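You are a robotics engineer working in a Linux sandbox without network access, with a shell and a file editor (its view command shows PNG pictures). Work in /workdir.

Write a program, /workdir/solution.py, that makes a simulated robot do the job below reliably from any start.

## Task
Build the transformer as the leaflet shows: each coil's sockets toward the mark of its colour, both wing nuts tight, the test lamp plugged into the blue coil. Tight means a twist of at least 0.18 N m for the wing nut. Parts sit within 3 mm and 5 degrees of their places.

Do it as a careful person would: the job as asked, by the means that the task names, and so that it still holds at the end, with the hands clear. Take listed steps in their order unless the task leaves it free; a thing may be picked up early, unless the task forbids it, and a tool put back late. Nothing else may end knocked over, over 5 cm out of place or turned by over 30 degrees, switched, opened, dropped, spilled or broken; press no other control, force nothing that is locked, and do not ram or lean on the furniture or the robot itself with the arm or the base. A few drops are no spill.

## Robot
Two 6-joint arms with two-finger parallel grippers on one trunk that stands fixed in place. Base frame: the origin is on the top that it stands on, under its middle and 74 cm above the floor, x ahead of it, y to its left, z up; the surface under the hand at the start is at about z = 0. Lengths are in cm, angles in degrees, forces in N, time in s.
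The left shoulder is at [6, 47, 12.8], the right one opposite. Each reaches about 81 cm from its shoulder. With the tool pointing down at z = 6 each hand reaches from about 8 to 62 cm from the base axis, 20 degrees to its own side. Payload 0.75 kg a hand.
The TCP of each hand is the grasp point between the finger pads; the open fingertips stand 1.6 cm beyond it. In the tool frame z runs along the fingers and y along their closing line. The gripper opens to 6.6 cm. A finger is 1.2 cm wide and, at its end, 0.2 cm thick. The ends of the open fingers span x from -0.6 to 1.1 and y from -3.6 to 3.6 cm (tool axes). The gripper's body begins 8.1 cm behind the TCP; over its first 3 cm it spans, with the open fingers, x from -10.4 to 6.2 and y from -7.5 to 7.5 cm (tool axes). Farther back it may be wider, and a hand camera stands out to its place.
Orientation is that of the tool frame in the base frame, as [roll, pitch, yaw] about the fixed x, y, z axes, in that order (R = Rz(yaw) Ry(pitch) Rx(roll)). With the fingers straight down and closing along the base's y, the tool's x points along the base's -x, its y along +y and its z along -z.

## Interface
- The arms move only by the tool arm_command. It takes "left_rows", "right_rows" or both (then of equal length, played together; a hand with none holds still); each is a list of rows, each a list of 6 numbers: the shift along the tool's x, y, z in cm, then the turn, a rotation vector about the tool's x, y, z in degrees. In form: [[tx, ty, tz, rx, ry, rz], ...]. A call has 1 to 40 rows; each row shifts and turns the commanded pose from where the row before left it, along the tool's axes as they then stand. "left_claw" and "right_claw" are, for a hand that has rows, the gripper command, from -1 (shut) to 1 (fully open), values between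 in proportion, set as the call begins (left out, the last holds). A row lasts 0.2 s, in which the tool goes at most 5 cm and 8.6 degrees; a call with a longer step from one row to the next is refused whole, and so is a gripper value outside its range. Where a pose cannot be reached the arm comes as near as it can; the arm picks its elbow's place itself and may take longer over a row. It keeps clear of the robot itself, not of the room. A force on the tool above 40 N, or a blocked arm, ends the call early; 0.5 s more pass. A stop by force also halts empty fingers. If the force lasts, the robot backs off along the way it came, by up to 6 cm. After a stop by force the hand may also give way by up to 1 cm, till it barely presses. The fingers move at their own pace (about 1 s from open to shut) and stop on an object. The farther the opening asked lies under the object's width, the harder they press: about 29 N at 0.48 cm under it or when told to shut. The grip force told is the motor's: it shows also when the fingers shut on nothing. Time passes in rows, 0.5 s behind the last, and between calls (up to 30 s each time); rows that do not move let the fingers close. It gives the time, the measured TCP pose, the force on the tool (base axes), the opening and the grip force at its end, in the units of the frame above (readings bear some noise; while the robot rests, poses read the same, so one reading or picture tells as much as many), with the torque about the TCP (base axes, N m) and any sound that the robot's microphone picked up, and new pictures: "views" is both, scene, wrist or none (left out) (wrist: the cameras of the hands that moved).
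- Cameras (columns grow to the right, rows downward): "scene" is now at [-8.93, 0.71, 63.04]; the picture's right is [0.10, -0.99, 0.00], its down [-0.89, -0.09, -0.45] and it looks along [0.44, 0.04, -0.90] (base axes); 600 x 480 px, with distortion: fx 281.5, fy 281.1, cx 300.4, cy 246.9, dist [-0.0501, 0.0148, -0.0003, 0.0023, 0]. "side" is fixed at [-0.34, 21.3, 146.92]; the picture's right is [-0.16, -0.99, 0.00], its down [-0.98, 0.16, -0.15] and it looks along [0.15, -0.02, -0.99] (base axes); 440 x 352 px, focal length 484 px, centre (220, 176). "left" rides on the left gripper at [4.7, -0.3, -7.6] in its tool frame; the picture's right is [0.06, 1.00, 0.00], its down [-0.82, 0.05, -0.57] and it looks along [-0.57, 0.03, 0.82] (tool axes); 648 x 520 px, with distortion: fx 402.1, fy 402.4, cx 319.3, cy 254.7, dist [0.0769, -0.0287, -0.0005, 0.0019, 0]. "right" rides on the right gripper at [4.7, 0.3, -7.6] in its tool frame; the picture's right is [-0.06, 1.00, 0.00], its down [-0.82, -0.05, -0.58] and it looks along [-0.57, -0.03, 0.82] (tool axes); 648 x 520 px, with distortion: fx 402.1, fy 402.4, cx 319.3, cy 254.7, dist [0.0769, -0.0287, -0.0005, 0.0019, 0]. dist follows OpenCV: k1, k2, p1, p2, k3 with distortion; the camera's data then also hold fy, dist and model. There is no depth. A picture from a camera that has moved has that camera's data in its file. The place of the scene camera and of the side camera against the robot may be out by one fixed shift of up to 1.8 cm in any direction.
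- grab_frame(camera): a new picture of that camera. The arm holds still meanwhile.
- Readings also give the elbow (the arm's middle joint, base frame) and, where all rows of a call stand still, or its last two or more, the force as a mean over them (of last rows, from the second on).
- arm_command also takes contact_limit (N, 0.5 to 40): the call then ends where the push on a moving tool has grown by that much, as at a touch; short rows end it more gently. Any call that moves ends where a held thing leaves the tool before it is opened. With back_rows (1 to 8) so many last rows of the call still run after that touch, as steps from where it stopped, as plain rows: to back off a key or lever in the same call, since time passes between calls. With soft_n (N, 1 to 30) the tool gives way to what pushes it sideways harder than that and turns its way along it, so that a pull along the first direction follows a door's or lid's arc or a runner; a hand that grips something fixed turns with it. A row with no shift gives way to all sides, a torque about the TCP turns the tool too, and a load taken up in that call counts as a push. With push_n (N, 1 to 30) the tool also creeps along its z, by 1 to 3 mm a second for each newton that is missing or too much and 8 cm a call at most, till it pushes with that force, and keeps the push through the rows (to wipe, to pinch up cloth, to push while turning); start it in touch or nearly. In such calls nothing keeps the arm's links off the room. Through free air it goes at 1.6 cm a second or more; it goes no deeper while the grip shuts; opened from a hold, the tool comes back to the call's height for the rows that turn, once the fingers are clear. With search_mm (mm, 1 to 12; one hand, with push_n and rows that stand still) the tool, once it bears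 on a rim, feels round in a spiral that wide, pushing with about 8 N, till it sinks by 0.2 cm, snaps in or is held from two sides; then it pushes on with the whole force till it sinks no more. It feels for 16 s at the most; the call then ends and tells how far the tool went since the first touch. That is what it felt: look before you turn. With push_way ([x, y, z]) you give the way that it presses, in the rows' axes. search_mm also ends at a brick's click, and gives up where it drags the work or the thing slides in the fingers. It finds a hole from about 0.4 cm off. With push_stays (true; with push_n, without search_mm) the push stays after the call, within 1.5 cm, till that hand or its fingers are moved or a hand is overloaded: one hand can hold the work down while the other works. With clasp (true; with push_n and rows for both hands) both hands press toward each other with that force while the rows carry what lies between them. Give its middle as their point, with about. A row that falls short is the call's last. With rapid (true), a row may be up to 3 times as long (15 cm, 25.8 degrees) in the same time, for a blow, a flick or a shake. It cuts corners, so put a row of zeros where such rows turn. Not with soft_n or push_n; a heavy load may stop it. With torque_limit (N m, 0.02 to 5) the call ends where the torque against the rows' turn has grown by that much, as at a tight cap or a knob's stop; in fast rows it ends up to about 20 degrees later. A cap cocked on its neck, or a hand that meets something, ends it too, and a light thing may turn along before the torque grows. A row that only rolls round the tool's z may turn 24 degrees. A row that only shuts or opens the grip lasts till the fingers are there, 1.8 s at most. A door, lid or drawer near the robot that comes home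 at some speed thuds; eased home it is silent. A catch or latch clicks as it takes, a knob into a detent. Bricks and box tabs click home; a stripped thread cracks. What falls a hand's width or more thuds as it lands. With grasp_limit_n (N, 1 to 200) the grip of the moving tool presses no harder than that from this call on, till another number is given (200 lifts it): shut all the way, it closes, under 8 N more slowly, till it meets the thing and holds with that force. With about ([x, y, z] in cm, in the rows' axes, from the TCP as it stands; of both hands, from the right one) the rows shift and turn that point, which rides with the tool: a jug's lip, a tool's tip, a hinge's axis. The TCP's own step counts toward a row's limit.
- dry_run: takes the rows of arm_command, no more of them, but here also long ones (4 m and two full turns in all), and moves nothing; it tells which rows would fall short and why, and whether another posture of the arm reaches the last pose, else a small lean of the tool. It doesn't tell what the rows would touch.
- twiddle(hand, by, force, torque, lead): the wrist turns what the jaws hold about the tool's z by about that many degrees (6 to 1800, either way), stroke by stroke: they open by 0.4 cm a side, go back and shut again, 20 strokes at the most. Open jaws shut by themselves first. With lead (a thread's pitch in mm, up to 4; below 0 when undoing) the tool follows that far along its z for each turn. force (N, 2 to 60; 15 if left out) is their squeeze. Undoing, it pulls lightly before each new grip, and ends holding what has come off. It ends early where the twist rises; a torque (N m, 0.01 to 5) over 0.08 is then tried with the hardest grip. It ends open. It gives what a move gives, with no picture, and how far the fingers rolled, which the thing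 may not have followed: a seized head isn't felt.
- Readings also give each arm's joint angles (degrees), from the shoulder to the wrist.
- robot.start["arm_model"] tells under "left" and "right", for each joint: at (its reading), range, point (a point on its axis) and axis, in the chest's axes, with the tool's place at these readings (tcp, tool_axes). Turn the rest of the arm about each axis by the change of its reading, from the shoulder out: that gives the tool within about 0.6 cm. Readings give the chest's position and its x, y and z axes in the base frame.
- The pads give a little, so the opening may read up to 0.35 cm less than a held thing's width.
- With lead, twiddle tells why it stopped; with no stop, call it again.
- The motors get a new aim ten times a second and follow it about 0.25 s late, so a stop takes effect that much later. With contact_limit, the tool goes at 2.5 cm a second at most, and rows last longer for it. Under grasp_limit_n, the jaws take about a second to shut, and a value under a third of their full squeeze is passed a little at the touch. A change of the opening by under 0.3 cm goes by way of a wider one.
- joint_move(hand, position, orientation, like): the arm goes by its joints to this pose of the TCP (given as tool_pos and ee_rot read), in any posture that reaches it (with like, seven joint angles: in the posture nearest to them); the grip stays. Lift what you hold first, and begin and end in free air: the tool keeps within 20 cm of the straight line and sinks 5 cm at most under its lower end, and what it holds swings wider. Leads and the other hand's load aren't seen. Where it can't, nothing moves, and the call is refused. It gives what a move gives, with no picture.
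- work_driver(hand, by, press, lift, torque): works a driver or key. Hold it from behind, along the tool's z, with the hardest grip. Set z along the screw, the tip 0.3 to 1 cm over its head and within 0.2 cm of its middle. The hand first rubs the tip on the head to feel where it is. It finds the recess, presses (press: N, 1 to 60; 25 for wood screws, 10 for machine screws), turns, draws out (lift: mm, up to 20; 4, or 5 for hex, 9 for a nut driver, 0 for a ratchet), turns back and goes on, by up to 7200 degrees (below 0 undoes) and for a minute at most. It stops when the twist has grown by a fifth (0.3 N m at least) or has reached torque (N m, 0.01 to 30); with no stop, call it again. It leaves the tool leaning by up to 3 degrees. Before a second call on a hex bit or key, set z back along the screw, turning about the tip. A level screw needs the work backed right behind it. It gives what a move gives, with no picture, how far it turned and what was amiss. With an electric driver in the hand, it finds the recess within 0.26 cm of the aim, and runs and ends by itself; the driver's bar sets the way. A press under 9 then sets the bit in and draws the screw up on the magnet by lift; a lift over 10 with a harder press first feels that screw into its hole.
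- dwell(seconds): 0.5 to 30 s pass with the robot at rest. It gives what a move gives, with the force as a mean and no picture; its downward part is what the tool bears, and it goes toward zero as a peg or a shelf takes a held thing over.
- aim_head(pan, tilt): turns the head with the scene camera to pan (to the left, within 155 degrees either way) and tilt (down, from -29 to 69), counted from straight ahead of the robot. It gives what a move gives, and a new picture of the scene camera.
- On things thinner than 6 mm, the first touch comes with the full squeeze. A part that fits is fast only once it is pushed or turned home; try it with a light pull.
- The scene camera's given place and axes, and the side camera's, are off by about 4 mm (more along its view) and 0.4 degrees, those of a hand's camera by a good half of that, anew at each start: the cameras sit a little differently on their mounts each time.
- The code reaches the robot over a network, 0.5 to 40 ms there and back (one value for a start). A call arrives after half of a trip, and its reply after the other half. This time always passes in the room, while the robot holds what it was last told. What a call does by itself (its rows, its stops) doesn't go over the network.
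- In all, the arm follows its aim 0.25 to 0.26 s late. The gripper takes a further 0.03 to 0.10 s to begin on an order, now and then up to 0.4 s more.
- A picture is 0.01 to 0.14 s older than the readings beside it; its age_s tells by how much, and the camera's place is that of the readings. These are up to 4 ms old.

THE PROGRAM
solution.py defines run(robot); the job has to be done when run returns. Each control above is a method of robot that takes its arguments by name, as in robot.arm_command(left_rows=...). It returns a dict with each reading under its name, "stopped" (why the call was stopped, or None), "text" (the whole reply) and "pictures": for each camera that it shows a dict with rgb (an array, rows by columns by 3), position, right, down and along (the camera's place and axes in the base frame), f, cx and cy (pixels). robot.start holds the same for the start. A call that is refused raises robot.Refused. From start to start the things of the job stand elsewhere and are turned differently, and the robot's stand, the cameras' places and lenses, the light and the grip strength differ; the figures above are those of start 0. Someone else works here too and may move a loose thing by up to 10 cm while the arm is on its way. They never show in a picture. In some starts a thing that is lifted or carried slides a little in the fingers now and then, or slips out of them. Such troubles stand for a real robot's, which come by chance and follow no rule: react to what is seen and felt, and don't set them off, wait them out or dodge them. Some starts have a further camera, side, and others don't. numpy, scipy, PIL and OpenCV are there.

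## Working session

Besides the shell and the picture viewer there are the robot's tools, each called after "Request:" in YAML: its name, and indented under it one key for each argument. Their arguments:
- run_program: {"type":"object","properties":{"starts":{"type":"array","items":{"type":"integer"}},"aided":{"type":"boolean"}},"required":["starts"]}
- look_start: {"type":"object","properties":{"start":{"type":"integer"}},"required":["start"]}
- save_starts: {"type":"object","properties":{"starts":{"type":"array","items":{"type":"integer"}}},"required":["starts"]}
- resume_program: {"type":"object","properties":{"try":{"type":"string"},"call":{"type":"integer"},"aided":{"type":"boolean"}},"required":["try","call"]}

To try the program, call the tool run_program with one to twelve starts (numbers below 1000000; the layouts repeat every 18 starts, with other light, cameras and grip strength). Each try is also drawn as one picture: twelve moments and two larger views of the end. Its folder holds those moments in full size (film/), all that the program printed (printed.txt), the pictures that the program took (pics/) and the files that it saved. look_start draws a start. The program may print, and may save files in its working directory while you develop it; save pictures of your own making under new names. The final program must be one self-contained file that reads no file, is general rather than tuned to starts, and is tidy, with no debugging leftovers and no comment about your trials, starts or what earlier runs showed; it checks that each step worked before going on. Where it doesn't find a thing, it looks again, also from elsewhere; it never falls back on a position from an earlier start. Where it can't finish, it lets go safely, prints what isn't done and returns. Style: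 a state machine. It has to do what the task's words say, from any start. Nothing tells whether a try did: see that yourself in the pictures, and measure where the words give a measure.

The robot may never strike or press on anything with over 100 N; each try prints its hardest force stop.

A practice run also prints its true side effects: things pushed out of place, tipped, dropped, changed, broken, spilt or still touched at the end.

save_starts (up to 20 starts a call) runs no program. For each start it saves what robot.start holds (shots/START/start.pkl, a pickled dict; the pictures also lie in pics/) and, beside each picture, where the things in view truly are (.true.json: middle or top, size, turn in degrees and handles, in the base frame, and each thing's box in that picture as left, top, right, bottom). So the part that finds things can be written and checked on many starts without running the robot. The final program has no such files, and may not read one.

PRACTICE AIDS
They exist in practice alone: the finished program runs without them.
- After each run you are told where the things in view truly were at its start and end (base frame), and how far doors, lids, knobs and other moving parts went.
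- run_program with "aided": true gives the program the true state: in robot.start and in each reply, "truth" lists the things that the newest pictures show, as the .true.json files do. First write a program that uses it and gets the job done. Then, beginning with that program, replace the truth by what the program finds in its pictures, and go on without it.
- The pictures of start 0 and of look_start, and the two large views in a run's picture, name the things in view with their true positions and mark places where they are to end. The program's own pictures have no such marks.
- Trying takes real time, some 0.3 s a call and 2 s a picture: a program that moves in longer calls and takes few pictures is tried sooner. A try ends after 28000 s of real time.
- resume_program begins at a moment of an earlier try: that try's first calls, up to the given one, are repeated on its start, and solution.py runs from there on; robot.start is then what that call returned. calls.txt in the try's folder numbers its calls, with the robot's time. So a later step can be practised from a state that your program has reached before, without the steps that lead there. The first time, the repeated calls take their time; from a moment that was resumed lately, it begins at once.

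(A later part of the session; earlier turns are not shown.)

Request:
run_program:
  starts: [20,21,22,23,24,25,26,27,36,54,55,73]
  aided: true

```text
start 20: the program ran to its end; ended at 758 s after 529 calls; force stops 0; side effects: none; picture: runs/033_start20/film.png
truly, at the start (base frame, cm): iron core middle [35.6, 19.5, 4.6], turned -90.0 degrees; red coil middle [24.5, 22.8, 3.1], turned -82.0 degrees; blue coil middle [24.8, 14.1, 3.1], turned -96.0 degrees; iron yoke middle [38.4, -27.5, 2.0], turned -4.0 degrees; clamp bar middle [29.8, -22.5, 2.2], turned -90.0 degrees; wing nut middle [20.9, -16.0, 2.0], turned -160.0 degrees; wing nut middle [23.3, -21.2, 2.0], turned -160.0 degrees; test lamp middle [22.1, -27.5, 3.8], turned -90.0 degrees; core stand middle [25.3, -2.0, 7.2], turned -90.0 degrees; grey work board middle [30.6, -2.0, 1.3], turned -90.0 degrees; knurled nut middle [21.9, -44.5, 1.7], turned 180.0 degrees; red banana plug middle [22.0, 36.0, 0.6], turned 94.0 degrees; red patch lead middle [37.0, 38.0, 0.2]; air duct middle [52.3, -45.0, 1.7], turned 0.0 degrees; repair board middle [40.1, -50.5, 0.5], turned 0.0 degrees; red banana plug middle [22.0, 40.0, 0.6], turned 117.0 degrees
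truly, at the end (base frame, cm): iron core middle [26.6, -2.0, 6.4], turned -90.0 degrees; red coil middle [25.2, 1.7, 6.9], turned -89.0 degrees; blue coil middle [25.3, -5.8, 6.9], turned -90.0 degrees; iron yoke middle [26.5, -2.0, 10.4], turned -90.0 degrees; clamp bar middle [26.7, -2.0, 11.8], turned -90.0 degrees; wing nut middle [26.6, 5.8, 13.2], turned -163.0 degrees; wing nut middle [26.6, -9.8, 13.2], turned 106.0 degrees; test lamp middle [22.4, -5.8, 7.7], turned -89.0 degrees; red banana plug middle [22.0, 36.0, 0.6], turned 94.0 degrees; knurled nut middle [21.9, -44.5, 1.7], turned 180.0 degrees; red patch lead middle [37.0, 38.0, 0.2]; red banana plug middle [22.0, 40.0, 0.6], turned 117.0 degrees; yellow banana plug middle [22.0, 42.4, 0.6], turned -95.0 degrees; yellow patch lead middle [37.0, 44.4, 0.2]; yellow banana plug middle [22.0, 46.4, 0.6], turned 91.0 degrees; repair board middle [40.1, -50.5, 0.5], turned 0.0 degrees
The transformer is built.

start 21: the program ran to its end; ended at 759 s after 519 calls; force stops 0; side effects: none; picture: runs/033_start21/film.png
truly, at the start (base frame, cm): iron core middle [35.6, 19.5, 4.6], turned -90.0 degrees; red coil middle [24.5, 22.8, 3.1], turned -82.0 degrees; blue coil middle [24.8, 14.1, 3.1], turned -96.0 degrees; iron yoke middle [38.4, -27.5, 2.0], turned -4.0 degrees; clamp bar middle [29.8, -22.5, 2.2], turned -90.0 degrees; wing nut middle [20.9, -16.0, 2.0], turned -160.0 degrees; wing nut middle [23.3, -21.2, 2.0], turned -160.0 degrees; test lamp middle [22.1, -27.5, 3.8], turned -90.0 degrees; core stand middle [25.3, -2.0, 7.2], turned -90.0 degrees; grey work board middle [30.6, -2.0, 1.3], turned -90.0 degrees; knurled nut middle [21.9, -44.5, 1.7], turned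 180.0 degrees; air duct middle [52.3, -45.0, 1.7], turned 0.0 degrees; repair board middle [40.1, -50.5, 0.5], turned 0.0 degrees; red patch lead middle [37.0, 38.0, 0.2]; red banana plug middle [22.0, 36.0, 0.6], turned 94.0 degrees; class computer middle [34.1, -54.0, 3.7], turned 0.0 degrees
truly, at the end (base frame, cm): iron core middle [26.7, -2.1, 6.4], turned -90.0 degrees; red coil middle [25.3, 1.5, 6.9], turned -90.0 degrees; blue coil middle [25.4, -5.9, 6.9], turned -90.0 degrees; iron yoke middle [26.7, -2.1, 10.4], turned -90.0 degrees; clamp bar middle [26.6, -2.2, 11.8], turned -90.0 degrees; wing nut middle [26.7, 5.7, 13.2], turned -164.0 degrees; wing nut middle [26.6, -9.9, 13.2], turned 104.0 degrees; test lamp middle [22.5, -5.9, 7.7], turned 90.0 degrees; red banana plug middle [22.0, 36.0, 0.6], turned 94.0 degrees; red patch lead middle [37.0, 38.0, 0.2]; knurled nut middle [21.9, -44.5, 1.7], turned 180.0 degrees; red banana plug middle [22.0, 40.0, 0.6], turned 117.0 degrees; yellow banana plug middle [22.0, 42.4, 0.6], turned -95.0 degrees; yellow patch lead middle [37.0, 44.4, 0.2]; yellow banana plug middle [22.0, 46.4, 0.6], turned 91.0 degrees; repair board middle [40.1, -50.5, 0.5], turned 0.0 degrees
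Trouble at the blue coil: the left arm was stopped: stopped in row 9 (left hand): the held thing left the tool; the commanded pose is now the measured one.
The transformer is built.

start 22: the program ran to its end; ended at 718 s after 502 calls; force stops 0; side effects: none; picture: runs/033_start22/film.png
truly, at the start (base frame, cm): iron core middle [35.6, 19.5, 4.6], turned -90.0 degrees; red coil middle [24.5, 22.8, 3.1], turned -82.0 degrees; blue coil middle [24.8, 14.1, 3.1], turned -96.0 degrees; iron yoke middle [38.4, -27.5, 2.0], turned -4.0 degrees; clamp bar middle [29.8, -22.5, 2.2], turned -90.0 degrees; wing nut middle [20.9, -16.0, 2.0], turned -160.0 degrees; wing nut middle [23.3, -21.2, 2.0], turned -160.0 degrees; test lamp middle [22.1, -27.5, 3.8], turned -90.0 degrees; core stand middle [25.3, -2.0, 7.2], turned -90.0 degrees; grey work board middle [30.6, -2.0, 1.3], turned -90.0 degrees; red banana plug middle [22.0, 36.0, 0.6], turned 94.0 degrees; red patch lead middle [37.0, 38.0, 0.2]; knurled nut middle [21.9, -44.5, 1.7], turned 180.0 degrees; red banana plug middle [22.0, 40.0, 0.6], turned 117.0 degrees; transformer leaflet middle [60.6, 36.5, 13.3], turned -90.0 degrees; yellow banana plug middle [22.0, 42.4, 0.6], turned -95.0 degrees
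truly, at the end (base frame, cm): iron core middle [26.6, -2.1, 6.4], turned 90.0 degrees; red coil middle [25.2, 1.7, 6.9], turned -90.0 degrees; blue coil middle [25.2, -5.9, 6.9], turned -91.0 degrees; iron yoke middle [26.6, -2.1, 10.4], turned 90.0 degrees; clamp bar middle [26.6, -2.1, 11.8], turned -90.0 degrees; wing nut middle [26.6, 5.7, 13.2], turned -168.0 degrees; wing nut middle [26.6, -9.9, 13.2], turned 102.0 degrees; test lamp middle [22.4, -5.8, 7.7], turned 90.0 degrees; red banana plug middle [22.0, 36.0, 0.6], turned 94.0 degrees; red patch lead middle [37.0, 38.0, 0.2]; red banana plug middle [22.0, 40.0, 0.6], turned 117.0 degrees; knurled nut middle [21.9, -44.5, 1.7], turned 180.0 degrees; yellow banana plug middle [22.0, 42.4, 0.6], turned -95.0 degrees; yellow patch lead middle [37.0, 44.4, 0.2]; yellow banana plug middle [22.0, 46.4, 0.6], turned 91.0 degrees; black banana plug middle [22.0, 48.8, 0.6], turned 112.0 degrees
The transformer is built.

start 23: the program ran to its end; ended at 851 s after 571 calls; force stops 0; side effects: none; picture: runs/033_start23/film.png
truly, at the start (base frame, cm): iron core middle [35.6, 19.5, 4.6], turned -90.0 degrees; red coil middle [24.5, 22.8, 3.1], turned -82.0 degrees; blue coil middle [24.8, 14.1, 3.1], turned -96.0 degrees; iron yoke middle [38.4, -27.5, 2.0], turned -4.0 degrees; clamp bar middle [29.8, -22.5, 2.2], turned -90.0 degrees; wing nut middle [20.9, -16.0, 2.0], turned -160.0 degrees; wing nut middle [23.3, -21.2, 2.0], turned -160.0 degrees; test lamp middle [22.1, -27.5, 3.8], turned -90.0 degrees; core stand middle [25.3, -2.0, 7.2], turned -90.0 degrees; grey work board middle [30.6, -2.0, 1.3], turned -90.0 degrees; knurled nut middle [21.9, -44.5, 1.7],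 turned 180.0 degrees; air duct middle [52.3, -45.0, 1.7], turned 0.0 degrees; red banana plug middle [22.0, 36.0, 0.6], turned 94.0 degrees; red patch lead middle [37.0, 38.0, 0.2]; repair board middle [40.1, -50.5, 0.5], turned 0.0 degrees; class computer middle [34.1, -54.0, 3.7], turned 0.0 degrees
truly, at the end (base frame, cm): iron core middle [26.7, -2.1, 6.4], turned -90.0 degrees; red coil middle [25.3, 1.6, 6.9], turned -90.0 degrees; blue coil middle [25.4, -5.8, 6.9], turned -91.0 degrees; iron yoke middle [26.7, -2.0, 10.4], turned -90.0 degrees; clamp bar middle [26.6, -2.1, 11.8], turned 90.0 degrees; wing nut middle [26.6, 5.8, 13.2], turned -164.0 degrees; wing nut middle [26.6, -9.8, 13.2], turned 103.0 degrees; test lamp middle [22.5, -5.7, 7.7], turned 90.0 degrees; red banana plug middle [22.0, 36.0, 0.6], turned 94.0 degrees; knurled nut middle [21.9, -44.5, 1.7], turned 180.0 degrees; red patch lead middle [37.0, 38.0, 0.2]; red banana plug middle [22.0, 40.0, 0.6], turned 117.0 degrees; yellow banana plug middle [22.0, 42.4, 0.6], turned -95.0 degrees; yellow patch lead middle [37.0, 44.4, 0.2]; yellow banana plug middle [22.0, 46.4, 0.6], turned 91.0 degrees; repair board middle [40.1, -50.5, 0.5], turned 0.0 degrees
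Trouble at the clamp bar: the clamp bar has slipped.
Trouble at the clamp bar: the right arm was stopped: stopped in row 10 (right hand): the held thing left the tool; the commanded pose is now the measured one.
Trouble at the first nut: the first nut isn't on its stud.
The transformer is built.

start 24: the program ran to its end; ended at 707 s after 478 calls; force stops 0; side effects: none; picture: runs/033_start24/film.png
truly, at the start (base frame, cm): iron core middle [35.6, 19.5, 4.6], turned -90.0 degrees; red coil middle [24.5, 22.8, 3.1], turned -82.0 degrees; blue coil middle [24.8, 14.1, 3.1], turned -96.0 degrees; iron yoke middle [38.4, -27.5, 2.0], turned -4.0 degrees; clamp bar middle [29.8, -22.5, 2.2], turned -90.0 degrees; wing nut middle [20.9, -16.0, 2.0], turned -160.0 degrees; wing nut middle [23.3, -21.2, 2.0], turned -160.0 degrees; test lamp middle [22.1, -27.5, 3.8], turned -90.0 degrees; core stand middle [25.3, -2.0, 7.2], turned -90.0 degrees; grey work board middle [30.6, -2.0, 1.3], turned -90.0 degrees; red banana plug middle [22.0, 36.0, 0.6], turned 94.0 degrees; red patch lead middle [37.0, 38.0, 0.2]; red banana plug middle [22.0, 40.0, 0.6], turned 117.0 degrees; knurled nut middle [21.9, -44.5, 1.7], turned 180.0 degrees; yellow banana plug middle [22.0, 42.4, 0.6], turned -95.0 degrees; yellow patch lead middle [37.0, 44.4, 0.2]
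truly, at the end (base frame, cm): iron core middle [26.6, -2.1, 6.4], turned 90.0 degrees; red coil middle [25.2, 1.6, 6.9], turned -90.0 degrees; blue coil middle [25.3, -5.8, 6.9], turned -91.0 degrees; iron yoke middle [26.6, -2.0, 10.4], turned 90.0 degrees; clamp bar middle [26.6, -2.1, 11.8], turned 90.0 degrees; wing nut middle [26.6, 5.8, 13.2], turned -166.0 degrees; wing nut middle [26.6, -9.8, 13.2], turned 106.0 degrees; test lamp middle [22.5, -5.7, 7.7], turned -90.0 degrees; red banana plug middle [22.0, 36.0, 0.6], turned 94.0 degrees; red patch lead middle [37.0, 38.0, 0.2]; red banana plug middle [22.0, 40.0, 0.6], turned 117.0 degrees; knurled nut middle [21.9, -44.5, 1.7], turned 180.0 degrees; yellow banana plug middle [22.0, 42.4, 0.6], turned -95.0 degrees; yellow patch lead middle [37.0, 44.4, 0.2]; yellow banana plug middle [22.0, 46.4, 0.6], turned 91.0 degrees; black banana plug middle [22.0, 48.8, 0.6], turned 112.0 degrees
The transformer is built.

start 25: the program ran to its end; ended at 763 s after 525 calls; force stops 0; side effects: none; picture: runs/033_start25/film.png
truly, at the start (base frame, cm): iron core middle [35.6, 19.5, 4.6], turned -90.0 degrees; red coil middle [24.5, 22.8, 3.1], turned -82.0 degrees; blue coil middle [24.8, 14.1, 3.1], turned -96.0 degrees; iron yoke middle [38.4, -27.5, 2.0], turned -4.0 degrees; clamp bar middle [29.8, -22.5, 2.2], turned -90.0 degrees; wing nut middle [20.9, -16.0, 2.0], turned -160.0 degrees; wing nut middle [23.3, -21.2, 2.0], turned -160.0 degrees; test lamp middle [22.1, -27.5, 3.8], turned -90.0 degrees; core stand middle [25.3, -2.0, 7.2], turned -90.0 degrees; grey work board middle [30.6, -2.0, 1.3], turned -90.0 degrees; knurled nut middle [21.9, -44.5, 1.7],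 turned 180.0 degrees; air duct middle [52.3, -45.0, 1.7], turned 0.0 degrees; red patch lead middle [37.0, 38.0, 0.2]; red banana plug middle [22.0, 36.0, 0.6], turned 94.0 degrees; repair board middle [40.1, -50.5, 0.5], turned 0.0 degrees; class computer middle [34.1, -54.0, 3.7], turned 0.0 degrees
truly, at the end (base frame, cm): iron core middle [26.6, -2.0, 6.4], turned -90.0 degrees; red coil middle [25.3, 1.6, 6.9], turned -89.0 degrees; blue coil middle [25.3, -5.8, 6.9], turned -91.0 degrees; iron yoke middle [26.7, -2.0, 10.4], turned 90.0 degrees; clamp bar middle [26.7, -2.0, 11.8], turned -90.0 degrees; wing nut middle [26.6, 5.8, 13.2], turned 178.0 degrees; wing nut middle [26.6, -9.8, 13.2], turned 107.0 degrees; test lamp middle [22.4, -5.7, 7.7], turned -90.0 degrees; red banana plug middle [22.0, 36.0, 0.6], turned 94.0 degrees; knurled nut middle [21.9, -44.5, 1.7], turned 180.0 degrees; red patch lead middle [37.0, 38.0, 0.2]; red banana plug middle [22.0, 40.0, 0.6], turned 117.0 degrees; yellow banana plug middle [22.0, 42.4, 0.6], turned -95.0 degrees; yellow patch lead middle [37.0, 44.4, 0.2]; yellow banana plug middle [22.0, 46.4, 0.6], turned 91.0 degrees; repair board middle [40.1, -50.5, 0.5], turned 0.0 degrees
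Trouble at the red coil: the left arm was stopped: stopped in row 5 (left hand): the held thing left the tool; the commanded pose is now the measured one.
Trouble at the red coil: the red coil isn't where it was.
The transformer is built.

start 26: the program ran to its end; ended at 730 s after 500 calls; force stops 0; side effects: none; picture: runs/033_start26/film.png
truly, at the start (base frame, cm): iron core middle [35.6, 19.5, 4.6], turned -90.0 degrees; red coil middle [24.5, 22.8, 3.1], turned -82.0 degrees; blue coil middle [24.8, 14.1, 3.1], turned -96.0 degrees; iron yoke middle [38.4, -27.5, 2.0], turned -4.0 degrees; clamp bar middle [29.8, -22.5, 2.2], turned -90.0 degrees; wing nut middle [20.9, -16.0, 2.0], turned -160.0 degrees; wing nut middle [23.3, -21.2, 2.0], turned -160.0 degrees; test lamp middle [22.1, -27.5, 3.8], turned -90.0 degrees; core stand middle [25.3, -2.0, 7.2], turned -90.0 degrees; grey work board middle [30.6, -2.0, 1.3], turned -90.0 degrees; red banana plug middle [22.0, 36.0, 0.6], turned 94.0 degrees; knurled nut middle [21.9, -44.5, 1.7], turned 180.0 degrees; red patch lead middle [37.0, 38.0, 0.2]; red banana plug middle [22.0, 40.0, 0.6], turned 117.0 degrees; transformer leaflet middle [60.6, 36.5, 13.3], turned -90.0 degrees; yellow banana plug middle [22.0, 42.4, 0.6], turned -95.0 degrees
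truly, at the end (base frame, cm): iron core middle [26.6, -2.0, 6.4], turned -90.0 degrees; red coil middle [25.2, 1.6, 6.9], turned -89.0 degrees; blue coil middle [25.3, -5.7, 6.9], turned -91.0 degrees; iron yoke middle [26.6, -2.0, 10.4], turned -89.0 degrees; clamp bar middle [26.6, -2.1, 11.8], turned -90.0 degrees; wing nut middle [26.6, 5.8, 13.2], turned -164.0 degrees; wing nut middle [26.6, -9.8, 13.2], turned 104.0 degrees; test lamp middle [22.5, -5.7, 7.7], turned 90.0 degrees; red banana plug middle [22.0, 36.0, 0.6], turned 94.0 degrees; knurled nut middle [21.9, -44.5, 1.7], turned 180.0 degrees; red patch lead middle [37.0, 38.0, 0.2]; red banana plug middle [22.0, 40.0, 0.6], turned 117.0 degrees; yellow banana plug middle [22.0, 42.4, 0.6], turned -95.0 degrees; yellow patch lead middle [37.0, 44.4, 0.2]; yellow banana plug middle [22.0, 46.4, 0.6], turned 91.0 degrees; repair board middle [40.1, -50.5, 0.5], turned 0.0 degrees
The transformer is built.

start 27: the program ran to its end; ended at 736 s after 492 calls; force stops 0; side effects: none; picture: runs/033_start27/film.png
truly, at the start (base frame, cm): iron core middle [35.6, 19.5, 4.6], turned -90.0 degrees; red coil middle [24.5, 22.8, 3.1], turned -82.0 degrees; blue coil middle [24.8, 14.1, 3.1], turned -96.0 degrees; iron yoke middle [38.4, -27.5, 2.0], turned -4.0 degrees; clamp bar middle [29.8, -22.5, 2.2], turned -90.0 degrees; wing nut middle [20.9, -16.0, 2.0], turned -160.0 degrees; wing nut middle [23.3, -21.2, 2.0], turned -160.0 degrees; test lamp middle [22.1, -27.5, 3.8], turned -90.0 degrees; core stand middle [25.3, -2.0, 7.2], turned -90.0 degrees; grey work board middle [30.6, -2.0, 1.3], turned -90.0 degrees; red banana plug middle [22.0, 36.0, 0.6],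 turned 94.0 degrees; red patch lead middle [37.0, 38.0, 0.2]; knurled nut middle [21.9, -44.5, 1.7], turned 180.0 degrees; air duct middle [52.3, -45.0, 1.7], turned 0.0 degrees; red banana plug middle [22.0, 40.0, 0.6], turned 117.0 degrees; yellow banana plug middle [22.0, 42.4, 0.6], turned -95.0 degrees
truly, at the end (base frame, cm): iron core middle [26.6, -2.1, 6.4], turned -90.0 degrees; red coil middle [25.4, 1.6, 6.9], turned -90.0 degrees; blue coil middle [25.3, -5.8, 6.9], turned -90.0 degrees; iron yoke middle [26.7, -2.0, 10.4], turned -90.0 degrees; clamp bar middle [26.6, -2.0, 11.8], turned 90.0 degrees; wing nut middle [26.7, 5.8, 13.2], turned -165.0 degrees; wing nut middle [26.6, -9.8, 13.2], turned 107.0 degrees; test lamp middle [22.5, -5.8, 7.7], turned -91.0 degrees; red banana plug middle [22.0, 36.0, 0.6], turned 94.0 degrees; knurled nut middle [21.9, -44.5, 1.7], turned 180.0 degrees; red patch lead middle [37.0, 38.0, 0.2]; red banana plug middle [22.0, 40.0, 0.6], turned 117.0 degrees; yellow banana plug middle [22.0, 42.4, 0.6], turned -95.0 degrees; yellow patch lead middle [37.0, 44.4, 0.2]; yellow banana plug middle [22.0, 46.4, 0.6], turned 91.0 degrees; repair board middle [40.1, -50.5, 0.5], turned 0.0 degrees
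The transformer is built.

start 36: the program ran to its end; ended at 739 s after 505 calls; force stops 0; side effects: none; picture: runs/033_start36/film.png
truly, at the start (base frame, cm): iron core middle [30.6, 24.5, 4.6], turned -90.0 degrees; red coil middle [19.5, 27.8, 3.1], turned -82.0 degrees; blue coil middle [19.8, 19.1, 3.1], turned -96.0 degrees; iron yoke middle [33.4, -22.5, 2.0], turned -4.0 degrees; clamp bar middle [24.8, -17.5, 2.2], turned -90.0 degrees; wing nut middle [15.9, -11.0, 2.0], turned -160.0 degrees; wing nut middle [18.3, -16.2, 2.0], turned -160.0 degrees; test lamp middle [17.1, -22.5, 3.8], turned -90.0 degrees; core stand middle [20.4, 3.0, 7.2], turned -90.0 degrees; grey work board middle [25.6, 3.0, 1.3], turned -90.0 degrees; transformer leaflet middle [54.9, 41.2, 13.3], turned -89.0 degrees; red patch lead middle [32.0, 43.0, 0.2]; red banana plug middle [17.0, 41.0, 0.6], turned 94.0 degrees; yellow patch lead middle [32.0, 49.4, 0.2]; red banana plug middle [17.0, 45.0, 0.6], turned 117.0 degrees; yellow banana plug middle [17.0, 47.4, 0.6], turned -95.0 degrees
truly, at the end (base frame, cm): iron core middle [21.6, 3.1, 6.4], turned 90.0 degrees; red coil middle [20.3, 6.8, 6.9], turned -90.0 degrees; blue coil middle [20.3, -0.6, 6.9], turned -91.0 degrees; iron yoke middle [21.6, 3.1, 10.4], turned 90.0 degrees; clamp bar middle [21.6, 3.0, 11.8], turned 90.0 degrees; wing nut middle [21.6, 10.8, 13.2], turned -167.0 degrees; wing nut middle [21.6, -4.8, 13.2], turned 151.0 degrees; test lamp middle [17.5, -0.6, 7.7], turned 90.0 degrees; red banana plug middle [17.0, 41.0, 0.6], turned 94.0 degrees; knurled nut middle [16.9, -39.5, 1.7], turned 180.0 degrees; red patch lead middle [32.0, 43.0, 0.2]; red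 banana plug middle [17.0, 45.0, 0.6], turned 117.0 degrees; yellow banana plug middle [17.0, 47.4, 0.6], turned -95.0 degrees; yellow patch lead middle [32.0, 49.4, 0.2]; yellow banana plug middle [17.0, 51.4, 0.6], turned 91.0 degrees; repair board middle [35.1, -45.5, 0.5], turned 0.0 degrees
The transformer is built.

start 54: the program ran to its end; ended at 729 s after 505 calls; force stops 0; side effects: none; picture: runs/033_start54/film.png
truly, at the start (base frame, cm): iron core middle [30.6, 24.5, 4.6], turned -90.0 degrees; red coil middle [19.5, 27.8, 3.1], turned -82.0 degrees; blue coil middle [19.8, 19.1, 3.1], turned -96.0 degrees; iron yoke middle [33.4, -22.5, 2.0], turned -4.0 degrees; clamp bar middle [24.8, -17.5, 2.2], turned -90.0 degrees; wing nut middle [15.9, -11.0, 2.0], turned -160.0 degrees; wing nut middle [18.3, -16.2, 2.0], turned -160.0 degrees; test lamp middle [17.1, -22.5, 3.8], turned -90.0 degrees; grey work board middle [25.6, 3.0, 1.3], turned -90.0 degrees; core stand middle [20.4, 3.0, 7.2], turned -90.0 degrees; transformer leaflet middle [54.9, 41.2, 13.3], turned -89.0 degrees; red patch lead middle [32.0, 43.0, 0.2]; red banana plug middle [17.0, 41.0, 0.6], turned 94.0 degrees; yellow patch lead middle [32.0, 49.4, 0.2]; air duct middle [47.3, -40.0, 1.7], turned 0.0 degrees; red banana plug middle [17.0, 45.0, 0.6], turned 117.0 degrees
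truly, at the end (base frame, cm): iron core middle [21.6, 2.9, 6.4], turned -90.0 degrees; red coil middle [20.3, 6.6, 6.9], turned -90.0 degrees; blue coil middle [20.3, -0.8, 6.9], turned -89.0 degrees; iron yoke middle [21.7, 2.9, 10.4], turned 90.0 degrees; clamp bar middle [21.6, 2.9, 11.8], turned -90.0 degrees; wing nut middle [21.6, 10.8, 13.2], turned -167.0 degrees; wing nut middle [21.6, -4.8, 13.2], turned 150.0 degrees; test lamp middle [17.5, -0.9, 7.7], turned 90.0 degrees; red banana plug middle [17.0, 41.0, 0.6], turned 94.0 degrees; red patch lead middle [32.0, 43.0, 0.2]; knurled nut middle [16.9, -39.5, 1.7], turned 180.0 degrees; red banana plug middle [17.0, 45.0, 0.6], turned 117.0 degrees; yellow banana plug middle [17.0, 47.4, 0.6], turned -95.0 degrees; yellow patch lead middle [32.0, 49.4, 0.2]; yellow banana plug middle [17.0, 51.4, 0.6], turned 91.0 degrees; repair board middle [35.1, -45.5, 0.5], turned 0.0 degrees
The transformer is built.

start 55: the program ran to its end; ended at 800 s after 541 calls; force stops 0; side effects: none; picture: runs/033_start55/film.png
truly, at the start (base frame, cm): iron core middle [35.6, 24.5, 4.6], turned -90.0 degrees; red coil middle [24.5, 27.8, 3.1], turned -82.0 degrees; blue coil middle [24.8, 19.1, 3.1], turned -96.0 degrees; iron yoke middle [38.4, -22.5, 2.0], turned -4.0 degrees; clamp bar middle [29.8, -17.5, 2.2], turned -90.0 degrees; wing nut middle [20.9, -11.0, 2.0], turned -160.0 degrees; wing nut middle [23.3, -16.2, 2.0], turned -160.0 degrees; test lamp middle [22.1, -22.5, 3.8], turned -90.0 degrees; core stand middle [25.3, 3.0, 7.2], turned -90.0 degrees; red patch lead middle [37.0, 43.0, 0.2]; transformer leaflet middle [60.0, 39.9, 13.3], turned -90.0 degrees;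 grey work board middle [30.6, 3.0, 1.3], turned -90.0 degrees; red banana plug middle [22.0, 41.0, 0.6], turned 94.0 degrees; yellow patch lead middle [37.0, 49.4, 0.2]; red banana plug middle [22.0, 45.0, 0.6], turned 117.0 degrees; yellow banana plug middle [22.0, 47.4, 0.6], turned -95.0 degrees
truly, at the end (base frame, cm): iron core middle [26.6, 3.0, 6.4], turned 90.0 degrees; red coil middle [25.3, 6.6, 6.9], turned -90.0 degrees; blue coil middle [25.3, -0.8, 6.9], turned -90.0 degrees; iron yoke middle [26.6, 3.0, 10.4], turned 90.0 degrees; clamp bar middle [26.6, 2.9, 11.8], turned -90.0 degrees; wing nut middle [26.6, 10.8, 13.2], turned -165.0 degrees; wing nut middle [26.6, -4.8, 13.2], turned 107.0 degrees; test lamp middle [22.5, -0.7, 7.7], turned 90.0 degrees; red banana plug middle [22.0, 41.0, 0.6], turned 94.0 degrees; red patch lead middle [37.0, 43.0, 0.2]; knurled nut middle [21.9, -39.5, 1.7], turned -180.0 degrees; red banana plug middle [22.0, 45.0, 0.6], turned 117.0 degrees; yellow banana plug middle [22.0, 47.4, 0.6], turned -95.0 degrees; yellow patch lead middle [37.0, 49.4, 0.2]; yellow banana plug middle [22.0, 51.4, 0.6], turned 91.0 degrees; repair board middle [40.1, -45.5, 0.5], turned 0.0 degrees
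Trouble at the blue coil: the blue coil isn't where it was.
The transformer is built.

start 73: the program ran to its end; ended at 768 s after 502 calls; force stops 0; side effects: none; picture: runs/033_start73/film.png
truly, at the start (base frame, cm): iron core middle [35.6, 24.5, 4.6], turned -90.0 degrees; red coil middle [24.5, 27.8, 3.1], turned -82.0 degrees; blue coil middle [24.8, 19.1, 3.1], turned -96.0 degrees; iron yoke middle [38.4, -22.5, 2.0], turned -4.0 degrees; clamp bar middle [29.8, -17.5, 2.2], turned -90.0 degrees; wing nut middle [20.9, -11.0, 2.0], turned -160.0 degrees; wing nut middle [23.3, -16.2, 2.0], turned -160.0 degrees; test lamp middle [22.1, -22.5, 3.8], turned -90.0 degrees; core stand middle [25.4, 3.0, 7.2], turned -90.0 degrees; grey work board middle [30.6, 3.0, 1.3], turned -90.0 degrees; red patch lead middle [37.0, 43.0, 0.2]; red banana plug middle [22.0, 41.0, 0.6], turned 94.0 degrees; transformer leaflet middle [60.1, 39.9, 13.3], turned -90.0 degrees; red banana plug middle [22.0, 45.0, 0.6], turned 117.0 degrees; yellow patch lead middle [37.0, 49.4, 0.2]; yellow banana plug middle [22.0, 47.4, 0.6], turned -95.0 degrees
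truly, at the end (base frame, cm): iron core middle [26.7, 2.9, 6.4], turned 90.0 degrees; red coil middle [25.3, 6.5, 6.9], turned -89.0 degrees; blue coil middle [25.4, -0.7, 6.9], turned -91.0 degrees; iron yoke middle [26.6, 3.0, 10.4], turned -90.0 degrees; clamp bar middle [26.7, 3.0, 11.8], turned 90.0 degrees; wing nut middle [26.6, 10.8, 13.2], turned -164.0 degrees; wing nut middle [26.6, -4.8, 13.2], turned 104.0 degrees; test lamp middle [22.5, -0.7, 7.7], turned 90.0 degrees; red banana plug middle [22.0, 41.0, 0.6], turned 94.0 degrees; red patch lead middle [37.0, 43.0, 0.2]; red banana plug middle [22.0, 45.0, 0.6], turned 117.0 degrees; knurled nut middle [21.9, -39.5, 1.7], turned 180.0 degrees; yellow banana plug middle [22.0, 47.4, 0.6], turned -95.0 degrees; yellow patch lead middle [37.0, 49.4, 0.2]; yellow banana plug middle [22.0, 51.4, 0.6], turned 91.0 degrees; black banana plug middle [22.0, 53.8, 0.6], turned 112.0 degrees
Trouble at the red coil: the left arm was stopped: stopped in row 5 (left hand): the held thing left the tool; the commanded pose is now the measured one.
The transformer is built.
```

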